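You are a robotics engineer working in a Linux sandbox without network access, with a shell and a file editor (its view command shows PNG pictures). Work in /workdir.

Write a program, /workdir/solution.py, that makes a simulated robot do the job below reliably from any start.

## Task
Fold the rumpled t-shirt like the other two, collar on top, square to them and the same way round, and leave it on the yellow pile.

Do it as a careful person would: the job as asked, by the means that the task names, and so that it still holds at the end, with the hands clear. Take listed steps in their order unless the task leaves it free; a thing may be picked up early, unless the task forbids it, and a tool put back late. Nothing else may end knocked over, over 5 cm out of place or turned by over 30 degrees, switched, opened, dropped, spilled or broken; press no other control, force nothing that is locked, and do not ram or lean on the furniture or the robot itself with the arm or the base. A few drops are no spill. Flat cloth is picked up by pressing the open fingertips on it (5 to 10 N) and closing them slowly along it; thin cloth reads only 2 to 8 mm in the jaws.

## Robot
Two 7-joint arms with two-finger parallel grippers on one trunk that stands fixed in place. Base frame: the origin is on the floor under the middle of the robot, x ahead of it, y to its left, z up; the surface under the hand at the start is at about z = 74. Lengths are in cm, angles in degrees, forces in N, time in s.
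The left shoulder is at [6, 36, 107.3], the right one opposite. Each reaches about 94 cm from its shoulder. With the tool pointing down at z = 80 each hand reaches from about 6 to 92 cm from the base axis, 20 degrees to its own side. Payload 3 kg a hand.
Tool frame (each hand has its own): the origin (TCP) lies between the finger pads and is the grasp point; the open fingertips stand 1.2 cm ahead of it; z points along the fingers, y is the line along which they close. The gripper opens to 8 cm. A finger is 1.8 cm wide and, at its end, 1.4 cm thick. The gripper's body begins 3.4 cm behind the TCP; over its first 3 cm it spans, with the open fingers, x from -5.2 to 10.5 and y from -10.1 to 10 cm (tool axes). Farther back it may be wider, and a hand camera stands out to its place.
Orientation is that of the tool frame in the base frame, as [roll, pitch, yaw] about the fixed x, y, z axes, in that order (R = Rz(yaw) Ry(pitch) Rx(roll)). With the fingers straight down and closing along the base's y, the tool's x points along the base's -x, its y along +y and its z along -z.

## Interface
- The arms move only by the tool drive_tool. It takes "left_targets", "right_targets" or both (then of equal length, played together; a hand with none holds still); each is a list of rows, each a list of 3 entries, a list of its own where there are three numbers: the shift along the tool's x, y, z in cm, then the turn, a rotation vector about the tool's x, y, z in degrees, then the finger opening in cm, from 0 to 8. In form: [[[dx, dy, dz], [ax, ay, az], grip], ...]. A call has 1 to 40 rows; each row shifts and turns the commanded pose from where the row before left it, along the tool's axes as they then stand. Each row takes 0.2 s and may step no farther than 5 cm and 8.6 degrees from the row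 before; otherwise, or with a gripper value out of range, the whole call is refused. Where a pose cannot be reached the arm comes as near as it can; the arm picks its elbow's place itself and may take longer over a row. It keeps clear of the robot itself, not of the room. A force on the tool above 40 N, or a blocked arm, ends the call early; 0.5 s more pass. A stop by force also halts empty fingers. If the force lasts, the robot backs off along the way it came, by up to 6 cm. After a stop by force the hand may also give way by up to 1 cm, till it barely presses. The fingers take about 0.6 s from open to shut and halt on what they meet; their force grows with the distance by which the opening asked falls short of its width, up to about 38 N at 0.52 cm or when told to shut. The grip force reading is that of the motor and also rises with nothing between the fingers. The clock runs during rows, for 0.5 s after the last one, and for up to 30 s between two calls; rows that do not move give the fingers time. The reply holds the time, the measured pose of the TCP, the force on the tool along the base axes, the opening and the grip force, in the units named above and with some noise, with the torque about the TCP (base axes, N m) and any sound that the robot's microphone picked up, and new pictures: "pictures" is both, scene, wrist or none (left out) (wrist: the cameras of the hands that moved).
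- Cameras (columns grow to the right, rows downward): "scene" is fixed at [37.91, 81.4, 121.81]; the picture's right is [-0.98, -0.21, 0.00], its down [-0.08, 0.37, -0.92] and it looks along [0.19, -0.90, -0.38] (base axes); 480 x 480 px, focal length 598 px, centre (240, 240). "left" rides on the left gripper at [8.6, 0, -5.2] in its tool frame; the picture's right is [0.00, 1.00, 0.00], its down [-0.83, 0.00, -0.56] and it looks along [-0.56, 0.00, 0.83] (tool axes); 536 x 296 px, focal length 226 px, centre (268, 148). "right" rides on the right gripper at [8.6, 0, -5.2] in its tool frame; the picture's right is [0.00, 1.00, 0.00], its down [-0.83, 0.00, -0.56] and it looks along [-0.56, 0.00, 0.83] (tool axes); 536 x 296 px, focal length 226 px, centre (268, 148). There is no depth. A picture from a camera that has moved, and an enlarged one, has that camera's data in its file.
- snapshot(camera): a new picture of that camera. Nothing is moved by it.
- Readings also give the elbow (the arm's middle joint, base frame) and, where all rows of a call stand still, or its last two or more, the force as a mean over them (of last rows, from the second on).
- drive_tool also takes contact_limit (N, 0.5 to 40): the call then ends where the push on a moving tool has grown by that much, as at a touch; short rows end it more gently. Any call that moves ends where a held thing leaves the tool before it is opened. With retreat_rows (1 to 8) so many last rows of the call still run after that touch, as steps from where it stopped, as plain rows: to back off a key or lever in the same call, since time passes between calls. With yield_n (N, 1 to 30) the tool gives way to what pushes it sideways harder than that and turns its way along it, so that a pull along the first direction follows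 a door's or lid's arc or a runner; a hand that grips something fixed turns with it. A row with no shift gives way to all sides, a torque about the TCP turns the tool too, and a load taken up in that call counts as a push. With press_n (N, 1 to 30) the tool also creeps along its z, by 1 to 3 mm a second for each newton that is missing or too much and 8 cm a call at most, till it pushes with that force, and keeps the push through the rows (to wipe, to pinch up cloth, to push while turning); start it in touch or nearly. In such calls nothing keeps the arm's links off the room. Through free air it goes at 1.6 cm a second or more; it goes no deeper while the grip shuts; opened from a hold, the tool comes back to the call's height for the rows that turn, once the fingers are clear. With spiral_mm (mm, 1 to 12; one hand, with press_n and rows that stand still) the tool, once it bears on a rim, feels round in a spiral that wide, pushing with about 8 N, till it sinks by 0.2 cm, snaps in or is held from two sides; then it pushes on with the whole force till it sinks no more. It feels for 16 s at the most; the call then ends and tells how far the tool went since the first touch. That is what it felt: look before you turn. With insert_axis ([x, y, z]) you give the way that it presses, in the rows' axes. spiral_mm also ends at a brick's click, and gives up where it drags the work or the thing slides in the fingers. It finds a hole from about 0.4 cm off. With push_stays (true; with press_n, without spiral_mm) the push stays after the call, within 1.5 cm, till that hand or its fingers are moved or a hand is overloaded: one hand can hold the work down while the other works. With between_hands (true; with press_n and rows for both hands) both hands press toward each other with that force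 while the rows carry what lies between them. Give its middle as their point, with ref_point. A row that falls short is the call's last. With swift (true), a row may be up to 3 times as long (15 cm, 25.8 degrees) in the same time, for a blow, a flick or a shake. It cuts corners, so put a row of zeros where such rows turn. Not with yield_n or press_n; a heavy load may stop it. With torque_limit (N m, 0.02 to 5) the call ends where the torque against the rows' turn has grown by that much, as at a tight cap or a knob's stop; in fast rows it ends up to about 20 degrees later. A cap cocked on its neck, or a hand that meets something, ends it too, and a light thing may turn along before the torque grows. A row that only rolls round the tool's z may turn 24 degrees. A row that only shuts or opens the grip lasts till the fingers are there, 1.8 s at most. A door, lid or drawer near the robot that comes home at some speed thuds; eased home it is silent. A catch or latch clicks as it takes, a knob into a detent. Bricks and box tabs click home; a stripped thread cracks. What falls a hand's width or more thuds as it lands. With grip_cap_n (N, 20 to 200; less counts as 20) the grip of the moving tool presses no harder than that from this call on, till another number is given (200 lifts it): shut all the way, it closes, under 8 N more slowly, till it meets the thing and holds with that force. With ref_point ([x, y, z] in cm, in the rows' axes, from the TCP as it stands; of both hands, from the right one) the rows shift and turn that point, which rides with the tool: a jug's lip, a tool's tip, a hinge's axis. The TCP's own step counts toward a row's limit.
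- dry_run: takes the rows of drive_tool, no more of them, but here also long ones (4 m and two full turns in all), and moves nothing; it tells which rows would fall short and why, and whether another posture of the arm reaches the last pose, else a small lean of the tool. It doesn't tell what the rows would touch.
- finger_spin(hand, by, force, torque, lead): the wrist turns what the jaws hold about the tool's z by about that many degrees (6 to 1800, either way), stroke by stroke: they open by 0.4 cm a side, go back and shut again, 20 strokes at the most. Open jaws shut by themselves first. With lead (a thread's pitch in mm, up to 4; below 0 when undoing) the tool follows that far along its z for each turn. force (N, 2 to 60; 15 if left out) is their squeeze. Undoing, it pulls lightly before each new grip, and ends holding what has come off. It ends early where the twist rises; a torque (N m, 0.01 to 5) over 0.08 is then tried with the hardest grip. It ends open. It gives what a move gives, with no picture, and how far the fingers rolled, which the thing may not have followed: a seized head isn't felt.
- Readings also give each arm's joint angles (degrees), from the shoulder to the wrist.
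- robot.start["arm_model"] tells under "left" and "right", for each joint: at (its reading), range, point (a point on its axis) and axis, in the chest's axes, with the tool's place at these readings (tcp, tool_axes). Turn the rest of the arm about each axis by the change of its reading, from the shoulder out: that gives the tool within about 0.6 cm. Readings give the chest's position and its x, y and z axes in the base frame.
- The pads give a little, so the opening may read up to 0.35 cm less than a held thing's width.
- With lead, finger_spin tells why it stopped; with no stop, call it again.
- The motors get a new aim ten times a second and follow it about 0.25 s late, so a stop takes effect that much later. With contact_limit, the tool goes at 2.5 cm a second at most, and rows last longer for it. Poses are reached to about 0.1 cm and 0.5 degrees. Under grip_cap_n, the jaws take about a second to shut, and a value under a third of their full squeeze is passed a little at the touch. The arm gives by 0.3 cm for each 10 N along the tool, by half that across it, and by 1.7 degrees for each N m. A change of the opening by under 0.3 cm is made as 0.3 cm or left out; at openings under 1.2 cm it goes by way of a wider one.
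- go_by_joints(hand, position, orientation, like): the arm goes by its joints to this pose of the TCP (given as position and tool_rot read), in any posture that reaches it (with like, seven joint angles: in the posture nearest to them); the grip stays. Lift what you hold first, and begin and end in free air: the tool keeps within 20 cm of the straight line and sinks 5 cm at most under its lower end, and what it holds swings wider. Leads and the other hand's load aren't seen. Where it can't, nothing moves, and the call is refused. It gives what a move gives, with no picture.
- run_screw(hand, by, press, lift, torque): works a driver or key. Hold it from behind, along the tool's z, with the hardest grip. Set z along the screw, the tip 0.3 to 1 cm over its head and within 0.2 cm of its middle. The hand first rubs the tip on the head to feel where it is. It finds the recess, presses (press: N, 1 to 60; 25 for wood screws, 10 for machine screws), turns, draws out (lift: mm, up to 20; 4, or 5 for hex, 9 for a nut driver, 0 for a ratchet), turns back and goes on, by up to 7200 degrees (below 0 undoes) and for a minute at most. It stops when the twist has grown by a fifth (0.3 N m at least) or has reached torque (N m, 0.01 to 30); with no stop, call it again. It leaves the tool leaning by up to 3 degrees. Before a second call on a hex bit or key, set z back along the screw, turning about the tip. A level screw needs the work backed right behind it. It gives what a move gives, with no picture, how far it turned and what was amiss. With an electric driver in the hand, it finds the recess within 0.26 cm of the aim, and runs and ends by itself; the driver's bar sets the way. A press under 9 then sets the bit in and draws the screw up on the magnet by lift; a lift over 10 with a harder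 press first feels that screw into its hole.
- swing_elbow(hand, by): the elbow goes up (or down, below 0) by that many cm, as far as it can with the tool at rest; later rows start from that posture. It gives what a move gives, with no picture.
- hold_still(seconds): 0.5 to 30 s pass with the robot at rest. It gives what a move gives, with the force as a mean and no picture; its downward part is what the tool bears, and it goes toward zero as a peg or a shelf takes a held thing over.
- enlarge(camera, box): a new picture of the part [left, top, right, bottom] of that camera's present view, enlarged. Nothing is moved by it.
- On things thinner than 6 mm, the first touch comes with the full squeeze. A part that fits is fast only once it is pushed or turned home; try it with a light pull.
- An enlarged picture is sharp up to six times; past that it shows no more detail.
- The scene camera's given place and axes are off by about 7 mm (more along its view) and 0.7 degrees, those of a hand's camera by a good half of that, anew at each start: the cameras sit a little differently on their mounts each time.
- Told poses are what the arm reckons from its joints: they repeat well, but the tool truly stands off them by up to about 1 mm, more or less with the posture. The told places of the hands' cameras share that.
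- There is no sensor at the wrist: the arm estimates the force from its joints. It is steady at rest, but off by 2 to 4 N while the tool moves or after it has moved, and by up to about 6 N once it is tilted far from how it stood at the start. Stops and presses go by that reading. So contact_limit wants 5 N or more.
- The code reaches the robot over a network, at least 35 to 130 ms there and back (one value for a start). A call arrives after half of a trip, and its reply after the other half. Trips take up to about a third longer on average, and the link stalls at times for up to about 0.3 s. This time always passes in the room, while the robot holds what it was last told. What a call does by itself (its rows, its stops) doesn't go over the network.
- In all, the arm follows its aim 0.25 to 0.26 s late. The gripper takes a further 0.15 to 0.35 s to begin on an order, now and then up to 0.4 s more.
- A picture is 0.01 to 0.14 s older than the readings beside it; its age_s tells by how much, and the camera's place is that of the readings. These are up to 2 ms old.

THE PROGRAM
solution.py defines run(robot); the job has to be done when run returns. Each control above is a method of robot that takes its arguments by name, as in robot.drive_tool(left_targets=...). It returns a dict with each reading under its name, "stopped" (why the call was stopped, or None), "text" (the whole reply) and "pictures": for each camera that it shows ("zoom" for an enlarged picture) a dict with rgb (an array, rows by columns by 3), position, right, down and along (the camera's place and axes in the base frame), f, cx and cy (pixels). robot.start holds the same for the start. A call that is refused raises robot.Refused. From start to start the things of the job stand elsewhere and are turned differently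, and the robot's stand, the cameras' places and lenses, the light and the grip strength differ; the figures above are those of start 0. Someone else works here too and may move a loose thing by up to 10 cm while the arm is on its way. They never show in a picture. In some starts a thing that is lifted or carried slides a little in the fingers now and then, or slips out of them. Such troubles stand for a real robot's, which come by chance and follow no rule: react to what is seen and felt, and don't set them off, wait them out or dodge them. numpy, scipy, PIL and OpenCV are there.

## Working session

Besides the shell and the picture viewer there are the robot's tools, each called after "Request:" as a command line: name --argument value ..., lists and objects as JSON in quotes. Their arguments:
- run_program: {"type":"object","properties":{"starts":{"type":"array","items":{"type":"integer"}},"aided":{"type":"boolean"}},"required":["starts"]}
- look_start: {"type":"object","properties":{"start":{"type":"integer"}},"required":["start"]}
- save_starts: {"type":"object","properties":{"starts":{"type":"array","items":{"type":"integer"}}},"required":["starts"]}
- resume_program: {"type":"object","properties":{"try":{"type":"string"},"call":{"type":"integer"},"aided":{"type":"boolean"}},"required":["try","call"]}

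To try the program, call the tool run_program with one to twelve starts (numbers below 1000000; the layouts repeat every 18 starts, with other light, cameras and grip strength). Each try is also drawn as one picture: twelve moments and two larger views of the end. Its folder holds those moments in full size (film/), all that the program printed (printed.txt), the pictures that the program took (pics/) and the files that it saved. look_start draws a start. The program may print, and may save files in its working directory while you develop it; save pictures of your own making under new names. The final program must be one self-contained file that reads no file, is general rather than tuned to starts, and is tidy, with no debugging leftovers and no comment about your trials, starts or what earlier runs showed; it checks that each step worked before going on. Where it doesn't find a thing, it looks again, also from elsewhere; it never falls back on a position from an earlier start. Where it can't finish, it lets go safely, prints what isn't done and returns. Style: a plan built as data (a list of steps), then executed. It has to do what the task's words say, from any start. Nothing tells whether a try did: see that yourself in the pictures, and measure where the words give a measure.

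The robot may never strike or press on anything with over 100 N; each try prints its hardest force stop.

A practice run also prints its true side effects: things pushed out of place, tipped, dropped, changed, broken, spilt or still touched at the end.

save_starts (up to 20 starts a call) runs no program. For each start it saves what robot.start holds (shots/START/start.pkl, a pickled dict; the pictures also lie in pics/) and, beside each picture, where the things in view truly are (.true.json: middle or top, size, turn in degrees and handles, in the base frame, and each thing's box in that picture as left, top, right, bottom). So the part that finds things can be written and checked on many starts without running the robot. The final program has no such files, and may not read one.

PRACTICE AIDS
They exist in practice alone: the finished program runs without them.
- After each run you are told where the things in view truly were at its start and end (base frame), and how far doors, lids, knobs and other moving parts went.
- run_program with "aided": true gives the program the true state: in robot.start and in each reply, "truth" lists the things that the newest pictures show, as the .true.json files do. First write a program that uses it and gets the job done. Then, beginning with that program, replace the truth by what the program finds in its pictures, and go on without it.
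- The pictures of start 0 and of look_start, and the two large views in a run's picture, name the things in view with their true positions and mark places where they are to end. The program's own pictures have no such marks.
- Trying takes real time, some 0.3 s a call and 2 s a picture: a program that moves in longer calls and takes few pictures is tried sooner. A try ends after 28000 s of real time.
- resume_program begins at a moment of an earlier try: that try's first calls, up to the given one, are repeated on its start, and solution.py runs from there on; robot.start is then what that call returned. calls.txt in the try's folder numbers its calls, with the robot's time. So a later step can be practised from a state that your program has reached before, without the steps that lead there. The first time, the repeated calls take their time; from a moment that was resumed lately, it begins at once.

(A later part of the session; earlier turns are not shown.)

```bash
            shape = fit_shape(sight)
            face_up = is_face_up(sight, shape)
            log("shape", shape.match, "crease", wrap(shape.crease.angle), shape.crease.local((22, 0))[1], "angle", wrap(shape.frame.angle), "up", face_up)  #D
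            if shape.match < 0.55:
                break
            if face_up is False and self.lies_ready(sight, shape):
                return
            by_hem = free_holds(sight, shape, BY_HEM)
            to_face_down = [holds for holds in by_hem if face_up == (holds.sideways[1] < 0)]
            options = to_face_down + free_holds(sight, shape, BY_SIDE + BY_SHOULDERS) + by_hem
            diagonal = diagonal_holds(sight, shape)
            if options:
                self.lay(options[0])
            elif diagonal and shape.match > 0.75:
                log("diagonal", diagonal)  #D
                self.pinch(diagonal)
                self.lay_out(47.0)
            else:
                break
        raise Undone("the shirt does not lie flat")

    def lies_ready(self, sight, shape):
        flat = fit_shape(sight, [vec(shape.frame.origin, shape.frame.angle)])
        self.shirt = flat.frame
        return (abs(wrap(flat.frame.angle - 180)) < 12 and norm(flat.frame.origin - self.bench.origin) < 6
                and is_flat(sight, flat))

    def laying_frame(self, holds):
        """Where to lay the shirt: origin at its trailing end, x the way it is drawn.  Unless it hangs from its hem,
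        the hem is to end up in front of the robot and end-on to it, where either hand can take either corner."""
        if holds.up[0] < 0:
            return Frame(self.bench.world((PATTERN[:, 0].max(), 0)), 0)
        x = max(self.near + 18, 48)
        if holds.up[0] == 0:
            ends = np.sort(PATTERN[:, 0] * holds.sideways[0])[[0, -1]]
            y = np.clip(-6 * holds.sideways[0], self.free[0] + 4 - ends[0], self.free[1] - 4 - ends[1])
            return Frame((x - PATTERN[:, 1].max(), y), 0)
        if sum(self.free) > 0:
            return Frame((x, max(self.free[0] + 6, -8)), 90)
        return Frame((x, min(self.free[1] - 6, 8)), -90)

    def lay(self, holds):
        """Hangs the shirt from two holds and draws it on to the table."""
        arms, up, frame = self.arms, holds.up, self.laying_frame(holds)
        log("lay", up, holds.points, holds.places, holds.yaws, "turn", holds.turn, "to", frame.origin, frame.angle)  #D
        if up[0] < 0:
            ways = {h: heading(holds.yaws[h] - 90 * SIDE[h] * np.sign(holds.sideways @ across(up))) for h in HANDS}
            self.pinch_edges({h: (holds.places[h] - HEM_HOLD[0] * ways[h], ways[h], holds.yaws[h]) for h in HANDS}, 2.8)
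            self.tighten(*HANDS)
        else:
            self.pinch({h: (holds.places[h], holds.yaws[h]) for h in HANDS})
        turn = 90 * np.sign(holds.turn or 1) if frame.angle else 0
        mirror = np.sign(heading(turn + 90) @ frame.axes[1])
        drops = {h: holds.points[h] @ up - (PATTERN @ up).min() - 1.6 for h in HANDS}
        beside = {h: mirror * (holds.points[h] @ holds.sideways + 0.4 * SIDE[h]) for h in HANDS}
        if up[0] < 0:
            gap = norm((arms.position("left") - arms.position("right"))[:2])
            beside = {h: SIDE[h] * (gap / 2 + 0.4) for h in HANDS}

        def pose(hand, along, height):
            return carrying(hand, frame.world((along, beside[hand])), turn - 90 * SIDE[hand], height)

        first = -5 if frame.angle else max(-5, 26 - frame.origin[0])
        self.swing({h: (frame.world((first, beside[h])), turn - 90 * SIDE[h], drops[h] + 4) for h in HANDS})
        arms.call("snapshot", camera="scene"); log("PEEK #%d" % _N[0], "hang")  #D
        arms.go(**{h: [pose(h, first + 2, drops[h] - 1), pose(h, drops[h] - 7, 5), pose(h, drops[h], 1.5)] for h in HANDS})
        self.middle = frame.world((np.ptp(PATTERN @ up) / 2, np.mean(list(beside.values()))))
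        self.check_hold(*HANDS)
        self.let_go(*HANDS, sweep=frame.axes[0] * 2.5)

    def swing(self, goals, speed=32.0):
        """Lifts the hands to {hand: (point, yaw, height)}, turning them round each other."""
        arms = self.arms
        starts = {h: (arms.position(h)[:2], yaw_of(h, arms.position(h), arms.rotation(h)), arms.position(h)[2] - TABLE) for h in HANDS}
        ends = []
        for holds in (starts, goals):
            line = holds["left"][0] - holds["right"][0]
            ends.append(vec(holds["right"][0] + line / 2, wrap(bearing(line) - 90), norm(line)))
        paths = {h: [] for h in HANDS}
        for share, rise in ((0.08, 0.3), (0.3, 0.6), (0.55, 0.8), (0.8, 0.95), (1, 1)):
            x, y, turn, gap = ends[0] + (ends[1] - ends[0]) * share
            for h in HANDS:
                point = vec(x, y) + heading(turn + 90) * gap / 2 * SIDE[h]
                yaw = starts[h][1] + (goals[h][1] - starts[h][1]) * share
                paths[h].append(carrying(h, point, yaw, starts[h][2] + (goals[h][2] - starts[h][2]) * rise))
        arms.go(speed=speed, spin=70.0, **paths)
        self.check_hold(*HANDS)

    # ---- folding

    def fold_over(self, held, yaws, line, height, sweep):
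        """Carries what the fingers hold at {hand: point} in an arc over a line, along the x of the line's frame."""
        paths = {h: [] for h in held}
        for hand, point in held.items():
            behind, beside = line.local(point)
            for angle in range(30, 181, 25):
                cos, sin = heading(angle)
                place = line.world((behind * cos - angle / 180, beside))
                paths[hand].append(carrying(hand, place, yaws[hand], height - 0.85 * behind * sin, line.axes[0] * 15 * min(0, cos)))
        self.arms.go(speed=16.0, **paths)
        self.check_hold(*held)
        self.let_go(*held, sweep=line.axes[0] * sweep)

    def fold_side(self, sight, side, line, height):
        """Takes the hem corner and the sleeve of one side and folds them over a line."""
        points = self.shirt.local(sight.points[sight.grid.sample(sight.clearance, sight.points) > 0.3]) * (1, side)
        hem = np.percentile(points[(points[:, 1] > 10) & (points[:, 0] < 8), 0], 1) + 1.8
        sleeve = points[(points[:, 0] > 24) & (self.shirt.world(points * (1, side))[:, 0] > self.near + 2.5)]
        cuff = sleeve[np.argmax(sleeve[:, 1]), 0] - 0.3
        hem, cuff = (self.shirt.world((u, side * points[np.abs(points[:, 0] - u) < 0.3, 1].max())) for u in (hem, cuff))
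        ahead, options = wrap(self.shirt.angle - 180), []
        for far, twist in itertools.product(HANDS, (0, 20, -20, 40, -40)):
            grips = {far: (hem, line.axes[0], ahead - 180 * SIDE[far]), OTHER[far]: (cuff, heading(line.angle + twist), ahead + twist)}
            short = max(pinching(h, point, yaw)[1] for h, (point, _, yaw) in grips.items())
            reach = max(norm(point - shoulder(h)[:2]) for h, (point, _, _) in grips.items())
            options.append((100 * max(short, 0) + abs(twist) + reach, grips))
        grips = min(options, key=lambda option: option[0])[1]
        log("fold side", side, grips)  #D
        held = self.pinch_edges(grips, 2.5)
        self.fold_over(held, {h: grips[h][2] for h in HANDS}, line, height, 3.0)

    def fold_first_side(self):
        sight = self.sight
        flat = fit_shape(sight, [vec(self.shirt.origin, self.shirt.angle)])
        if not is_flat(sight, flat):
            raise Undone("the shirt does not lie flat")
        self.shirt = flat.frame
        self.first = -np.sign(self.shirt.local(self.pile.origin)[1]) * -1
        self.fold_side(sight, self.first, Frame(self.shirt.world((0, self.first * FOLD)), self.shirt.angle - 90 * self.first), 1.4)

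    def fold_second_side(self):
        sight, side = self.overview(), -self.first
        crease = (180 * (side < 0), -FOLD)
        shape = fit_shape(sight, [vec(self.shirt.origin, self.shirt.angle, *crease)])
        points = shape.frame.local(sight.points) * (1, -side)
        edge = np.array([points[np.abs(points[:, 0] - u) < 1, 1].max(initial=0) for u in range(3, 34, 3)])
        log("first fold", shape.match, edge, shape.frame.origin - self.shirt.origin, shape.frame.angle - self.shirt.angle)  #D
        if shape.match < 0.6 or np.abs(edge - FOLD).max() > 2.2:
            raise Undone("the first side is not folded straight")
        self.shirt = shape.frame
        offset = FOLD - np.clip(np.median(edge) - FOLD - 0.3, -1, 1) / 2
        self.fold_side(sight, side, Frame(self.shirt.world((0, side * offset)), self.shirt.angle - 90 * side), 1.7)

    def measure(self, thickness):
        """The frame of the folded shirt, with its origin in the middle of the far end, its length and its width."""
        sight = self.overview(thickness, 40)
        frame, size = rectangle(sight.points)
        if abs(frame.axes[0][0]) < 0.7:
            frame, size = Frame(frame.origin, wrap(2 * (frame.angle + 90)) / 2), size[::-1]
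        points = frame.local(sight.points)
        rows = [points[np.abs(points[:, 0] - u) < 0.5, 1] for u in np.arange(size[0] / 2 - 2, 4 - size[0] / 2, -1.5)]
        sides = np.array([(row.min(), row.max()) for row in rows])
        right, left = np.median(sides, 0)
        end = np.percentile(points[np.abs(points[:, 1]) < 8, 0], 99.7)
        log("measure", frame.angle, size, "width", left - right, "sides", (sides - (right, left)).min(0), (sides - (right, left)).max(0))  #D
        if abs(left - right - self.pile_size[1]) > 3 or np.abs(sides - (right, left)).max() > 3:
            raise Undone("the sides are not folded straight")
        return Frame(frame.world((end, (left + right) / 2)), frame.angle), size[0], left - right

    def far_corners(self, frame, width):
        return {h: (frame.world((0, SIDE[h] * (width / 2 - 0.3 - CORNER))), -frame.axes[0], frame.angle - 90 * SIDE[h]) for h in HANDS}

    def fold_in_half(self):
        """Folds the hem over to the collar."""
        frame, length, width = self.measure(0.6)
        if length < min(40, frame.origin[0] - self.near - 3):
            raise Undone("the shirt does not lie straight")
        grips = self.far_corners(frame, width)
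        if PAR["hem_dip"]: held = self.pinch_edges(grips, 3.0, 4.2, 2.0, corner=True, dip=True)  #D
        else: held = self.pinch_edges(grips, 4.3, 3.4, 2.0, corner=True)  #D
        line = Frame(frame.world((self.pile_size[0] + 3.0 - 44.5, 0)), frame.angle + 180)
        self.fold_over(held, {h: grips[h][2] for h in HANDS}, line, 2.8, 3.0)
        self.middle = line.world((10, 0))

    def look_at_pile(self):
        """The frame and size of what lies where the pile is."""
        view = self.look_down("right", self.pile.origin, 32)
        grid, rgb, cloth, _ = self.table_view(view, PILE_TOP - 0.4, 0.15, self.pile.origin, 26)
        log("PILE #%d" % _N[0])  #D
        blobs = grid.blobs(cloth, 200)
        if not blobs:
            raise Setback("the pile is not in view")
        return grid.xy[blobs[0]]

    def lay_on_pile(self):
        """Lifts the shirt by its fold, which turns it over, and draws it on to the pile from the collar end."""
        arms = self.arms
        self.pile, self.pile_size = rectangle(self.look_at_pile())
        pile, half = self.pile, self.pile_size[0] / 2
        log("pile", pile.origin, pile.angle, self.pile_size)  #D
        frame, length, width = self.measure(1.5)
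        if length > self.pile_size[0] + 6:
            raise Undone("the shirt is not folded in half")
        held = self.pinch_edges(self.far_corners(frame, width), 3.3, 4.6, 3.0, corner=True, dip=PAR["crease_dip"])
        gap = norm(held["left"] - held["right"]) + 0.5
        drop = 2 * half - 1.0

        def both(frame, *stations):
            return {h: [carrying(h, frame.world((along, SIDE[h] * gap / 2)), frame.angle - 90 * SIDE[h], height)
                        for along, height in stations] for h in HANDS}

        arms.go(**both(Frame((held["left"] + held["right"]) / 2, frame.angle), (-2, 10), (-0.6 * drop, drop), (-0.7 * drop, drop + 6)))
        hang = Frame(pile.world((half + 1.5, 0)), pile.angle)
        over = hang.world((0, gap / 2)) - shoulder("left")[:2]
        hang.origin -= unit(over) * max(0, norm(over) - 92)
        self.swing({h: (hang.world((0, SIDE[h] * gap / 2)), pile.angle - 90 * SIDE[h], PILE_TOP + drop + 2) for h in HANDS}, 24.0)
        arms.call("snapshot", camera="scene"); log("PEEK #%d" % _N[0], "hang")  #D
        down, along = both(hang, (-2, PILE_TOP + drop - 2)), both(pile, (5 - half, PILE_TOP + 6), (1.0 - half, PILE_TOP + 2.3))
        arms.go(speed=15.0, **{h: down[h] + along[h] for h in HANDS})
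        self.middle = pile.origin
        self.check_hold(*HANDS)
        self.let_go(*HANDS, opening=4.6, sweep=-2.5 * pile.axes[0])

    def inspect(self):
        points = self.pile.local(self.look_at_pile())
        log("SHOW #%d" % _N[0], "end", points.min(0), points.max(0), self.pile_size / 2)  #D
        self.arms.call("snapshot", camera="scene"); log("PEEK #%d" % _N[0], "end")  #D


# (what is to be done, how, the step to go back to if the shirt does not lie as this one needs it)
PLAN = [
    ("find the shirt and the pile", Job.survey, Job.survey),
    ("spread the shirt", Job.spread, Job.spread),
    ("lay it flat, face down", Job.lay_flat, Job.spread),
    ("fold one side in", Job.fold_first_side, Job.lay_flat),
    ("fold the other side in", Job.fold_second_side, Job.lay_flat),
    ("fold it in half", Job.fold_in_half, Job.lay_flat),
    ("lay it on the pile", Job.lay_on_pile, Job.spread),
    ("check how it lies", Job.inspect, Job.spread),
]
SETBACKS = 14


def carry_out(job, index=0):
    actions = [action for _, action, _ in PLAN]
    setbacks = 0
    while index < len(PLAN):
        name, action, earlier = PLAN[index]
        log("STEP", name, "#%d" % _N[0], job.arms.state["clock"])  #D
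        if job.arms.state["clock"] > PAR["until"] and index < 3: return print("time")  #D
        try:
            action(job)
            index += 1
        except Setback as setback:
            log("SETBACK", "#%d" % _N[0], repr(setback))  #D
            job.put_down()
            setbacks += 1
            if setbacks > SETBACKS:
                print(f"Not done: {', '.join(step[0] for step in PLAN[index:])} ({setback}).")
                return
            if isinstance(setback, Undone):
                index = actions.index(earlier)
E
python3 - <<'E'
s=open('/workdir/src/b_vision.py').read()
a=s.index('def rectangle'); b=s.index('def tip_of')
s=s[:a]+'''def rectangle(points):
    """The least rectangle round points: a frame in its middle, with x along its length and ahead, and its size."""
    middle, (a, b), angle = cv2.minAreaRect(np.float32(points))
    return Frame(middle, wrap(2 * (angle if a > b else angle + 90)) / 2), vec(max(a, b), min(a, b))


def corners(size):
    return np.array([[1, 1], [-1, 1], [-1, -1], [1, -1]]) * size / 2


'''+s[b:]+'''

def edge_near(view, point, way, height=0.4):
    """Where the cloth begins on the line through a point, in a close view."""
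    steps, offsets = np.meshgrid(np.arange(-3.5, 3.55, 0.1), np.arange(-0.7, 0.75, 0.1))
    places = point + steps[..., None] * way + offsets[..., None] * across(way)
    pixels = np.float32(view.project(np.dstack([places, np.full(steps.shape, TABLE + height)])))
    score = np.median(yellowness(cv2.remap(view.rgb, pixels[..., 0], pixels[..., 1], cv2.INTER_LINEAR)), 0)
    bare, cloth = np.percentile(score[:30], 15), np.percentile(score[-30:], 70)
    if cloth - bare < 0.25:
        raise Setback("the edge of the shirt is not where it was")
    inside = score > (cloth + bare) / 2
    return point + way * steps[0, np.argmin(np.cumsum(inside - 0.5))]


def hanging_length(view, grip):
    """How far the cloth hangs below a grip, seen from the side."""
    sideways = vec(across(unit(grip[:2] - view.origin[:2])), 0)
    drops, shifts = np.meshgrid(np.arange(5, grip[2] - TABLE + 3, 0.25), np.arange(-14, 14, 0.25), indexing="ij")
    pixels = np.float32(view.project(grip + shifts[..., None] * sideways - drops[..., None] * vec(0, 0, 1)))
    rgb = cv2.remap(view.rgb, pixels[..., 0], pixels[..., 1], cv2.INTER_LINEAR)
    labels, count = ndimage.label(cloth_mask(rgb, rgb.sum(2) > 0))
    if not count:
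        raise Setback("the shirt does not hang from the hand")
    return float(drops[labels == 1 + np.argmax(np.bincount(labels.ravel())[1:])].max())
'''
open('/workdir/src/b_vision.py','w').write(s)
# Frame moves to the geometry part
s=open('/workdir/src/b_wshape.py').read()
a=s.index('class Frame'); b=s.index('class Shape')
fr=s[a:b]; open('/workdir/src/b_wshape.py','w').write(s[:a]+s[b:])
s=open('/workdir/src/a_motion.py').read()
s=s.replace('def about_z(angle):',fr+'def about_z(angle):')
open('/workdir/src/a_motion.py','w').write(s)
s=open('/workdir/src/c_job.py').read()
s=s.replace("        sight = self.sight\n","        sight, self.sight = self.sight or self.overview(), None\n").replace("        self.shirt = flat.frame\n        return (abs","        self.shirt, self.sight = flat.frame, sight\n        return (abs").replace("-np.sign(self.shirt.local(self.pile.origin)[1]) * -1","np.sign(self.shirt.local(self.pile.origin)[1])")
open('/workdir/src/c_job.py','w').write(s)
s=open('/workdir/dev/hooks.py').read()
s=s.replace('''pickle.dump({k: v for k, v in job.__dict__.items() if k != "arms"}, open(name + ".pkl", "wb"))''','''pickle.dump({k: (("F", v.origin, v.angle) if isinstance(v, Frame) else v) for k, v in job.__dict__.items() if k not in ("arms", "sight")}, open(name + ".pkl", "wb"))
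def restore(job, path):
    job.sight = None
    job.__dict__.update({k: (Frame(*v[1:]) if isinstance(v, tuple) and isinstance(v[0], str) else v) for k, v in pickle.load(open(path, "rb")).items()})
    return job''')
open('/workdir/dev/hooks.py','w').write(s)
s=open('/workdir/dev/load.py').read()
s=s.replace('''    j=Job.__new__(Job); j.__dict__.update(pickle.load(open(f'/workdir/runs/{run}/job.pkl','rb'))); return j''','''    j=Job.__new__(Job); f=sorted(glob.glob(f'/workdir/runs/{run}/job*.pkl')); f=f[0] if n is None else [g for g in f if g.endswith('%03d.pkl'%n)][0]
    j.__dict__.update({k: (Frame(*v[1:]) if isinstance(v, tuple) and isinstance(v[0], str) else v) for k, v in pickle.load(open(f,'rb')).items()})
    if isinstance(j.pile,tuple): j.pile,j.pile_size=Frame(j.pile[0],wrap(2*bearing(j.pile[2]))/2),j.pile[1][::-1]
    return j''').replace('def mkjob(run):','def mkjob(run,n=None):')
s+='''
_N=[0]; PAR={}; QUIET=[0]
def log(*a):
    if not QUIET[0]: print(*[("%.2f" % x if isinstance(x, float) else x) for x in a])
'''
open('/workdir/dev/load.py','w').write(s)
E
cat > dev/t2.py <<'E'
exec(open('/workdir/dev/load.py').read())
ims=[]; QUIET[0]=1
for r,n in pickle.load(open('/workdir/dev/diag.pkl','rb'))+[('007_start0',-1),('012_start0',-1)]:
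    j=mkjob(r); p=P(r,n) if n>0 else [q for q in (pickle.load(open(f,'rb')) for f in P(r)) if q['position'][2]>120 and q['rgb'].shape[1]>500][-1]
    s=j.shirt_in(View(p)); sh=fit_shape(s)
    G,im=canvas(p,s.points.mean(0),31,.2); dots(im,G,sh.world(densely(PATTERN,.7)))
    o=free_holds(s,sh,BY_HEM)+free_holds(s,sh,BY_SIDE+BY_SHOULDERS); d=diagonal_holds(s,sh); t=''
    if o: dots(im,G,o[0].places['left'],(255,0,0),5); dots(im,G,o[0].places['right'],(0,160,0),5); t='%s %.0f'%(o[0].up,o[0].turn)
    elif d: dots(im,G,d['left'][0],(255,0,255),5); dots(im,G,d['right'][0],(0,160,160),5); t='diag'
    ims.append(label(up(im),'%s %.2f %s'%(r.replace('start',''),sh.match,t)))
tile(ims,6)
E
python3 dev/t2.py
```

```text
(no output)
```

View /workdir/view/m.png

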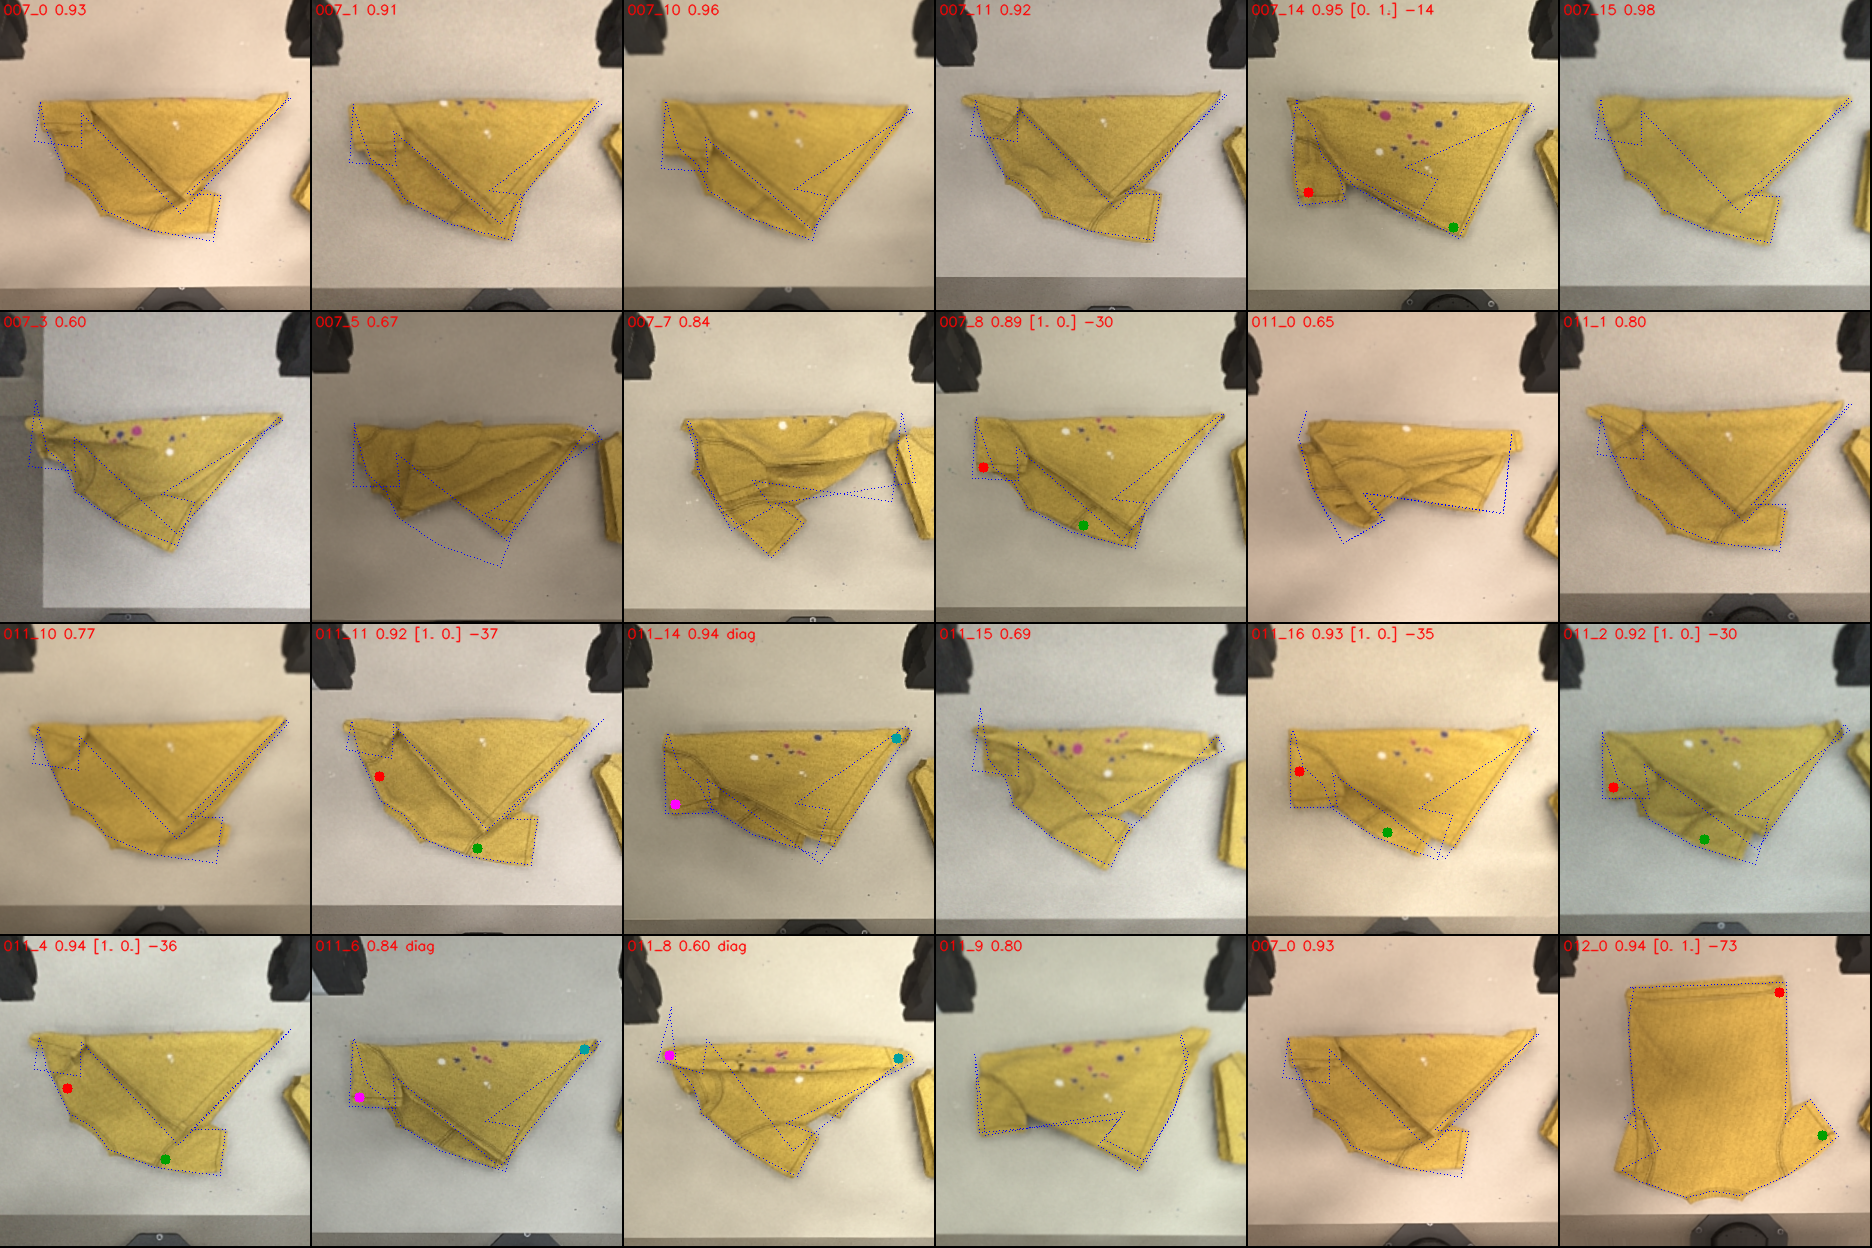

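```bash
cd /workdir && wc -l src/*.py dev/*.py
```

```text
  221 src/a_motion.py
  181 src/b_vision.py
  148 src/b_wshape.py
   62 src/b_xholds.py
  515 src/c_job.py
   10 dev/allp.py
    7 dev/e1.py
   11 dev/e10.py
   14 dev/e11.py
    9 dev/e12.py
   17 dev/e2.py
   23 dev/e3.py
   21 dev/e4.py
   34 dev/e5.py
   23 dev/e6.py
   12 dev/e7.py
   14 dev/e8.py
   11 dev/e9.py
   17 dev/f1.py
   39 dev/f2.py
   41 dev/f3.py
   11 dev/geo.py
   34 dev/hooks.py
   89 dev/lib0.py
   48 dev/load.py
   15 dev/mont.py
   11 dev/peeks.py
    7 dev/r.py
   11 dev/shapes.py
   16 dev/t1.py
   11 dev/t2.py
 1683 total
```

```bash
cd /workdir && cat src/a_motion.py src/b_vision.py
```

```text
"""Fold a rumpled t-shirt and lay it on the pile of folded ones.  Lengths in cm, angles in degrees."""
import itertools

import cv2
import numpy as np
from scipy import ndimage, optimize
from scipy.spatial.transform import Rotation

HANDS = ("left", "right")
SIDE = {"left": 1, "right": -1}
OTHER = {"left": "right", "right": "left"}
TABLE = 74.0        # height of the table top
FINGERTIP = 1.22    # from the grasp point to the ends of the fingers
OPEN = 8.0
HELD = 0.08         # jaws that read more than this have cloth between them
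ARM_LENGTH = 71.0   # shoulder to wrist, with the elbow still a little bent


class Setback(Exception):
    """A step did not work out and is to be tried again."""


class Undone(Setback):
    """The shirt does not lie as a step needs it, so earlier steps are to be repeated."""


# ---------------------------------------------------------------- geometry

def vec(*values):
    return np.hstack(values).astype(float)


def norm(v):
    return float(np.linalg.norm(v))


def unit(v):
    return np.asarray(v, float) / max(norm(v), 1e-9)


def heading(angle):
    return vec(np.cos(np.radians(angle)), np.sin(np.radians(angle)))


def bearing(v):
    return float(np.degrees(np.arctan2(v[1], v[0])))


def across(v):
    return vec(-v[1], v[0])


def wrap(angle):
    return (angle + 180) % 360 - 180


class Frame:
    """Plane coordinates: along a direction, and to the left of it."""

    def __init__(self, origin, angle):
        self.origin, self.angle = vec(origin), angle
        self.axes = np.array([heading(angle), heading(angle + 90)])

    def world(self, points):
        return self.origin + np.asarray(points, float) @ self.axes

    def local(self, points):
        return (np.asarray(points, float) - self.origin) @ self.axes.T


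def about_z(angle):
    return Rotation.from_euler("z", angle, degrees=True)


def tool(yaw=0.0, tilt=0.0, roll=0.0):
    """Fingers down, camera looking toward yaw; tilt swings the fingers that way, roll to the left of it."""
    return Rotation.from_euler("ZYX", [yaw, -tilt, roll], degrees=True) * Rotation.from_euler("y", 180, degrees=True)


def shoulder(hand):
    return vec(6, 36 * SIDE[hand], 107.3)


def stretch(hand, position, rotation):
    """Distance from the shoulder to the wrist at a pose of the tool."""
    axis = rotation.apply([0, 0, 1])
    arm = position - 20.7 * axis - shoulder(hand)
    along = arm @ axis
    return float(np.hypot(along, norm(arm - along * axis) - 8.8))


def yaw_of(hand, position, rotation):
    """The yaw of a pose, counted the way round that the wrist can turn."""
    middle = easy_yaw(hand, position)
    return middle + wrap(bearing(rotation.apply([0, 1, 0])) - 90 - middle)


def easy_yaw(hand, position):
    """The yaw at which the wrist is in the middle of its range."""
    return bearing(position[:2] - shoulder(hand)[:2]) - 45 * SIDE[hand]


def reaching(hand, position, rotation):
    """The rotation, leant away from the shoulder as far as it takes to reach the position."""
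    axis = vec(-across(unit(position[:2] - shoulder(hand)[:2])), 0)
    for lean in range(0, 62, 2):
        leant = Rotation.from_rotvec(axis * lean, degrees=True) * rotation
        if stretch(hand, position, leant) <= ARM_LENGTH:
            break
    return leant


def fingers_at(point, height, rotation):
    """The pose that has the ends of the fingers at that height over a point of the table."""
    return vec(point, TABLE + height) - rotation.apply([0, 0, FINGERTIP]), rotation


def carrying(hand, point, yaw, height, lean=(0, 0)):
    """A pose for moving held cloth; the fingers lean so many degrees along x and y, and more if the reach needs it."""
    rotation = Rotation.from_rotvec(-vec(across(lean), 0), degrees=True) * tool(yaw)
    return fingers_at(point, height, reaching(hand, vec(point, TABLE + max(height, 6) + FINGERTIP), rotation))


def pinching(hand, point, yaw):
    """The rotation for a pinch, which keeps the ends of both fingers level, and by how much it falls short."""
    away = heading(yaw) @ (point - shoulder(hand)[:2]) > 0
    for tilt in range(0, 25, 3) if away else range(0, -34, -3):
        rotation = tool(yaw, tilt)
        short = stretch(hand, *fingers_at(point, 0, rotation)) - ARM_LENGTH
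        if short < 0:
            break
    return rotation, short if abs(wrap(yaw - easy_yaw(hand, point))) < 155 else 99.0


# ---------------------------------------------------------------- arms

class Arms:
    """Moves the hands through way points (position, rotation, opening); None keeps a value."""

    def __init__(self, robot):
        self.robot = robot
        self.state = dict(robot.start)
        self.opening = {h: 0.0 if self.width(h) < 1.5 else min(OPEN, round(self.width(h), 1)) for h in HANDS}

    def position(self, hand):
        return vec(self.state[hand + "_position"])

    def rotation(self, hand):
        return Rotation.from_euler("xyz", self.state[hand + "_tool_rot"], degrees=True)

    def width(self, hand):
        return self.state[hand + "_grip_width"]

    def holds(self, hand):
        return HELD < self.width(hand) < 3.0

    def call(self, control, **arguments):
        reply = getattr(self.robot, control)(**arguments)
        self.state.update(reply)
        return reply

    def move(self, speed=24.0, spin=42.0, options=None, **paths):
        """Plays paths of equally many way points together; returns why the move stopped, if it did."""
        paths = {h: p if isinstance(p, list) else [p] for h, p in paths.items()}
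        now = {h: (self.position(h), self.rotation(h), self.opening[h]) for h in paths}
        rows = {h: [] for h in paths}
        for points in zip(*paths.values()):
            goal = {}
            for h, point in zip(paths, points):
                point = tuple(point) + (None,) * (3 - len(point))
                goal[h] = tuple(old if new is None else new for old, new in zip(now[h], point))
            swing = {h: yaw_of(h, *goal[h][:2]) - yaw_of(h, *now[h][:2]) for h in paths}
            rest = {h: (now[h][1].inv() * about_z(-swing[h]) * goal[h][1]).as_rotvec(degrees=True) for h in paths}
            seconds = max(max(norm(goal[h][0] - now[h][0]) / speed, (abs(swing[h]) + norm(rest[h])) / spin) for h in paths)
            count = max(1, int(np.ceil(seconds / 0.2 - 1e-6)))
            for h in paths:
                frames = [about_z(swing[h] * t) * now[h][1] * Rotation.from_rotvec(rest[h] * t, degrees=True)
                          for t in np.linspace(0, 1, count + 1)]
                for frame, following in zip(frames, frames[1:]):
                    shift = frame.inv().apply(goal[h][0] - now[h][0]) / count
                    turn = (frame.inv() * following).as_rotvec(degrees=True)
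                    rows[h].append([shift.tolist(), turn.tolist(), float(goal[h][2])])
            now = goal
        options = dict(options or {})
        if speed > 24.9 or spin > 42.9:
            options["swift"] = True
        for h in paths:
            self.opening[h] = now[h][2]
        for first in range(0, len(next(iter(rows.values()))), 40):
            reply = self.call("drive_tool", **{h + "_targets": rows[h][first:first + 40] for h in rows}, **options)
            if reply["stopped"]:
                return reply["stopped"]
        if "press_n" not in options and any(norm(self.position(h) - now[h][0]) > 2.0 for h in paths):
            return "out of reach"
        return None

    def go(self, **arguments):
        """A move that has to arrive."""
        stopped = self.move(**arguments)
        if stopped:
            raise Setback("a move did not arrive: " + stopped)

    def travel(self, **paths):
        """A quick move through free air; arms that get in each other's way take turns."""
        stopped = self.move(speed=50.0, spin=100.0, **paths)
        waiting = list(paths) * 2 if stopped and "force" not in stopped else []
        while waiting and stopped:
            hand = waiting.pop(0)
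            goal = paths[hand][-1] if isinstance(paths[hand], list) else paths[hand]
            if not self.move(speed=24.0, spin=42.0, **{hand: goal}):
                paths.pop(hand)
                waiting = [h for h in waiting if h != hand]
                stopped = stopped if paths else None
        if stopped:
            raise Setback("a move did not arrive: " + stopped)

    def look(self, hand, box=None):
        if box is None:
            return View(self.call("snapshot", camera=hand)["pictures"][hand])
        return View(self.call("enlarge", camera=hand, box=box)["pictures"]["zoom"])


# ---------------------------------------------------------------- pictures

class Grid:
    """A map of a horizontal rectangle; its rows run along x, its columns along y."""

    def __init__(self, low, high, cell=0.2):
        self.low, self.cell = vec(low), cell
        axes = [np.arange(a, b, cell) for a, b in zip(low, high)]
        self.xy = np.stack(np.meshgrid(*axes, indexing="ij"), -1)
        self.shape = self.xy.shape[:2]

    def index(self, points):
        return (np.asarray(points) - self.low) / self.cell

    def fill(self, polygon):
        mask = np.zeros(self.shape, np.uint8)
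        cv2.fillPoly(mask, [np.round(self.index(polygon)[:, ::-1] * 16).astype(np.int32)], 1, shift=4)
        return mask > 0

    def sample(self, image, points):
        return ndimage.map_coordinates(image, np.moveaxis(self.index(points), -1, 0), order=1, mode="nearest")

    def depth(self, mask):
        """Signed distance from the outline of a mask, positive inside."""
        inside = ndimage.distance_transform_edt(mask)
        outside = ndimage.distance_transform_edt(~mask)
        return np.where(mask, inside - 0.5, 0.5 - outside) * self.cell

    def blobs(self, mask, least=15.0):
        """Connected parts of a mask, the largest first."""
        labels, count = ndimage.label(mask)
        areas = np.bincount(labels.ravel())[1:] * self.cell ** 2
        return [labels == i + 1 for i in np.argsort(-areas) if areas[i] >= least]

    def outline(self, mask):
        contours, _ = cv2.findContours(mask.astype(np.uint8), cv2.RETR_EXTERNAL, cv2.CHAIN_APPROX_NONE)
        return max(contours, key=len)[:, 0, ::-1] * self.cell + self.low


class View:
    """A picture of a hand's camera."""

    def __init__(self, picture):
        self.rgb = np.asarray(picture["rgb"], np.float32)
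        self.origin = vec(picture["position"])
        self.axes = np.array([picture["right"], picture["down"], picture["along"]], float)
        self.focal = picture["f"]
        self.centre = vec(picture["cx"], picture["cy"]) - 0.5

    def project(self, points):
        local = (points - self.origin) @ self.axes.T
        return local[..., :2] / np.maximum(local[..., 2:], 1e-3) * self.focal + self.centre

    def rays(self, pixels):
        slopes = (pixels - self.centre) / self.focal
        return np.concatenate([slopes, np.ones_like(slopes[..., :1])], -1) @ self.axes

    def rectify(self, grid, height):
        """The picture laid on a grid at that height, and which cells the open fingers leave in view."""
        pixels = self.project(np.dstack([grid.xy, np.full(grid.shape, height)])).astype(np.float32)
        rgb = cv2.remap(self.rgb, pixels[..., 0], pixels[..., 1], cv2.INTER_LINEAR, borderMode=cv2.BORDER_REPLICATE)
        right, down = np.moveaxis((pixels - self.centre) / self.focal, -1, 0)
        seen = np.all((pixels >= 1) & (pixels <= vec(self.rgb.shape[1::-1]) - 2), -1)
        return rgb, seen & ~((down > 0.27) & (np.abs(right) > 0.33) & (np.abs(right) < 0.1 + 1.8 * down))


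class Sight:
    """The shirt on a map of the table; cells that are hidden or off the table may be cloth or not."""

    def __init__(self, grid, rgb, mask, seen):
        self.grid, self.rgb, self.mask, self.seen = grid, rgb, mask, seen
        self.points = grid.xy[mask]
        self.depths = grid.depth(mask)
        self.room = grid.depth(mask | ~seen)
        self.clearance = grid.depth(seen)
        outline = grid.outline(mask)
        self.outline = outline[self.in_view(outline)]

    def in_view(self, points):
        return self.grid.sample(self.clearance, points) > 0.7

    def depth(self, points):
        return self.grid.sample(self.depths, np.atleast_2d(points))


def yellowness(rgb):
    """How much blue is lacking; shade hardly changes it."""
    smooth = cv2.GaussianBlur(rgb, (0, 0), 0.7) + 4
    return np.log(smooth[..., 1] / smooth[..., 2])


def cloth_mask(rgb, valid):
    """Yellow cloth with the paint spots on it, told from the bare table by its colour."""
    score = yellowness(rgb)
    if valid.sum() < 100:
        return np.zeros_like(valid)
    bare = np.percentile(score[valid], 12)
    strong = valid & (score > bare + 0.4)
    if strong.sum() < 30:
        return np.zeros_like(valid)
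    plain = valid & (score < bare + 0.2)
    mask = valid & (score > np.median(score[plain]) * 0.58 + np.median(score[strong]) * 0.42)
    return ndimage.binary_opening(ndimage.binary_fill_holes(mask), iterations=1)


def table_edges(views):
    """The table's near, right and left edge, as the strongest straight steps in brightness."""
    grid = Grid((16, -125), (80, 95), 0.4)
    steps = []
    for view in views:
        rgb, seen = view.rectify(grid, TABLE)
        light = cv2.GaussianBlur(np.log(rgb.mean(2) + 8), (0, 0), 1.0)
        cloth = yellowness(rgb) > np.median(yellowness(rgb)[seen]) + 0.35
        seen = ndimage.binary_erosion(seen, iterations=4) & (grid.depth(cloth) < -3.5)
        steps.append([np.where(seen, np.clip(g, -0.03, 0.03), np.nan) for g in np.gradient(light)])

    def profile(axis, span):
        stack = np.concatenate([np.compress(span, s[axis], 1 - axis) for s in steps], 1 - axis)
        count = np.isfinite(stack).sum(1 - axis)
        return np.nansum(stack, 1 - axis) / np.maximum(count, 30), count

    xs, ys = grid.xy[:, 0, 0], grid.xy[0, :, 1]
    near = xs[np.argmax(profile(0, np.abs(ys + 15) < 60)[0] * (xs > 21))]
    rise, count = profile(1, (xs > near + 2) & (xs < near + 26))
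    inside = ys[np.argmax(ndimage.uniform_filter1d(np.nansum([s[0][np.abs(xs - near) < 0.7].sum(0) for s in steps], 0), 200))]
    edges = []
    for side in (-1, 1):
        fall = -side * rise * (side * (ys - inside) > 15)
        found = np.flatnonzero(fall > 0.016)
        if len(found):
            first = ys[found][np.argmin(np.abs(ys[found] - inside))]
            edges.append(ys[np.argmax(fall * (np.abs(ys - first) < 1.5))])
        else:
            edges.append(side * np.max(side * ys[count > 15]))
    return near, edges[0], edges[1]


def rectangle(points):
    """The least rectangle round points: a frame in its middle, with x along its length and ahead, and its size."""
    middle, (a, b), angle = cv2.minAreaRect(np.float32(points))
    return Frame(middle, wrap(2 * (angle if a > b else angle + 90)) / 2), vec(max(a, b), min(a, b))


def corners(size):
    return np.array([[1, 1], [-1, 1], [-1, -1], [1, -1]]) * size / 2


def tip_of(grid, mask, direction):
    """The outermost point of a mask in a direction, and the way from there into the cloth."""
    points = grid.xy[mask]
    reach = points @ direction
    tip = points[np.argmax(reach)]
    tip = points[(reach > reach.max() - 0.3) & (np.linalg.norm(points - tip, axis=1) < 1.5)].mean(0)
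    return tip, unit(points[np.linalg.norm(points - tip, axis=1) < 4.5].mean(0) - tip)



def edge_near(view, point, way, height=0.4):
    """Where the cloth begins on the line through a point, in a close view."""
    steps, offsets = np.meshgrid(np.arange(-3.5, 3.55, 0.1), np.arange(-0.7, 0.75, 0.1))
    places = point + steps[..., None] * way + offsets[..., None] * across(way)
    pixels = np.float32(view.project(np.dstack([places, np.full(steps.shape, TABLE + height)])))
    score = np.median(yellowness(cv2.remap(view.rgb, pixels[..., 0], pixels[..., 1], cv2.INTER_LINEAR)), 0)
    bare, cloth = np.percentile(score[:30], 15), np.percentile(score[-30:], 70)
    if cloth - bare < 0.25:
        raise Setback("the edge of the shirt is not where it was")
    inside = score > (cloth + bare) / 2
    return point + way * steps[0, np.argmin(np.cumsum(inside - 0.5))]


def hanging_length(view, grip):
    """How far the cloth hangs below a grip, seen from the side."""
    sideways = vec(across(unit(grip[:2] - view.origin[:2])), 0)
    drops, shifts = np.meshgrid(np.arange(5, grip[2] - TABLE + 3, 0.25), np.arange(-14, 14, 0.25), indexing="ij")
    pixels = np.float32(view.project(grip + shifts[..., None] * sideways - drops[..., None] * vec(0, 0, 1)))
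    rgb = cv2.remap(view.rgb, pixels[..., 0], pixels[..., 1], cv2.INTER_LINEAR)
    labels, count = ndimage.label(cloth_mask(rgb, rgb.sum(2) > 0))
    if not count:
        raise Setback("the shirt does not hang from the hand")
    return float(drops[labels == 1 + np.argmax(np.bincount(labels.ravel())[1:])].max())
```

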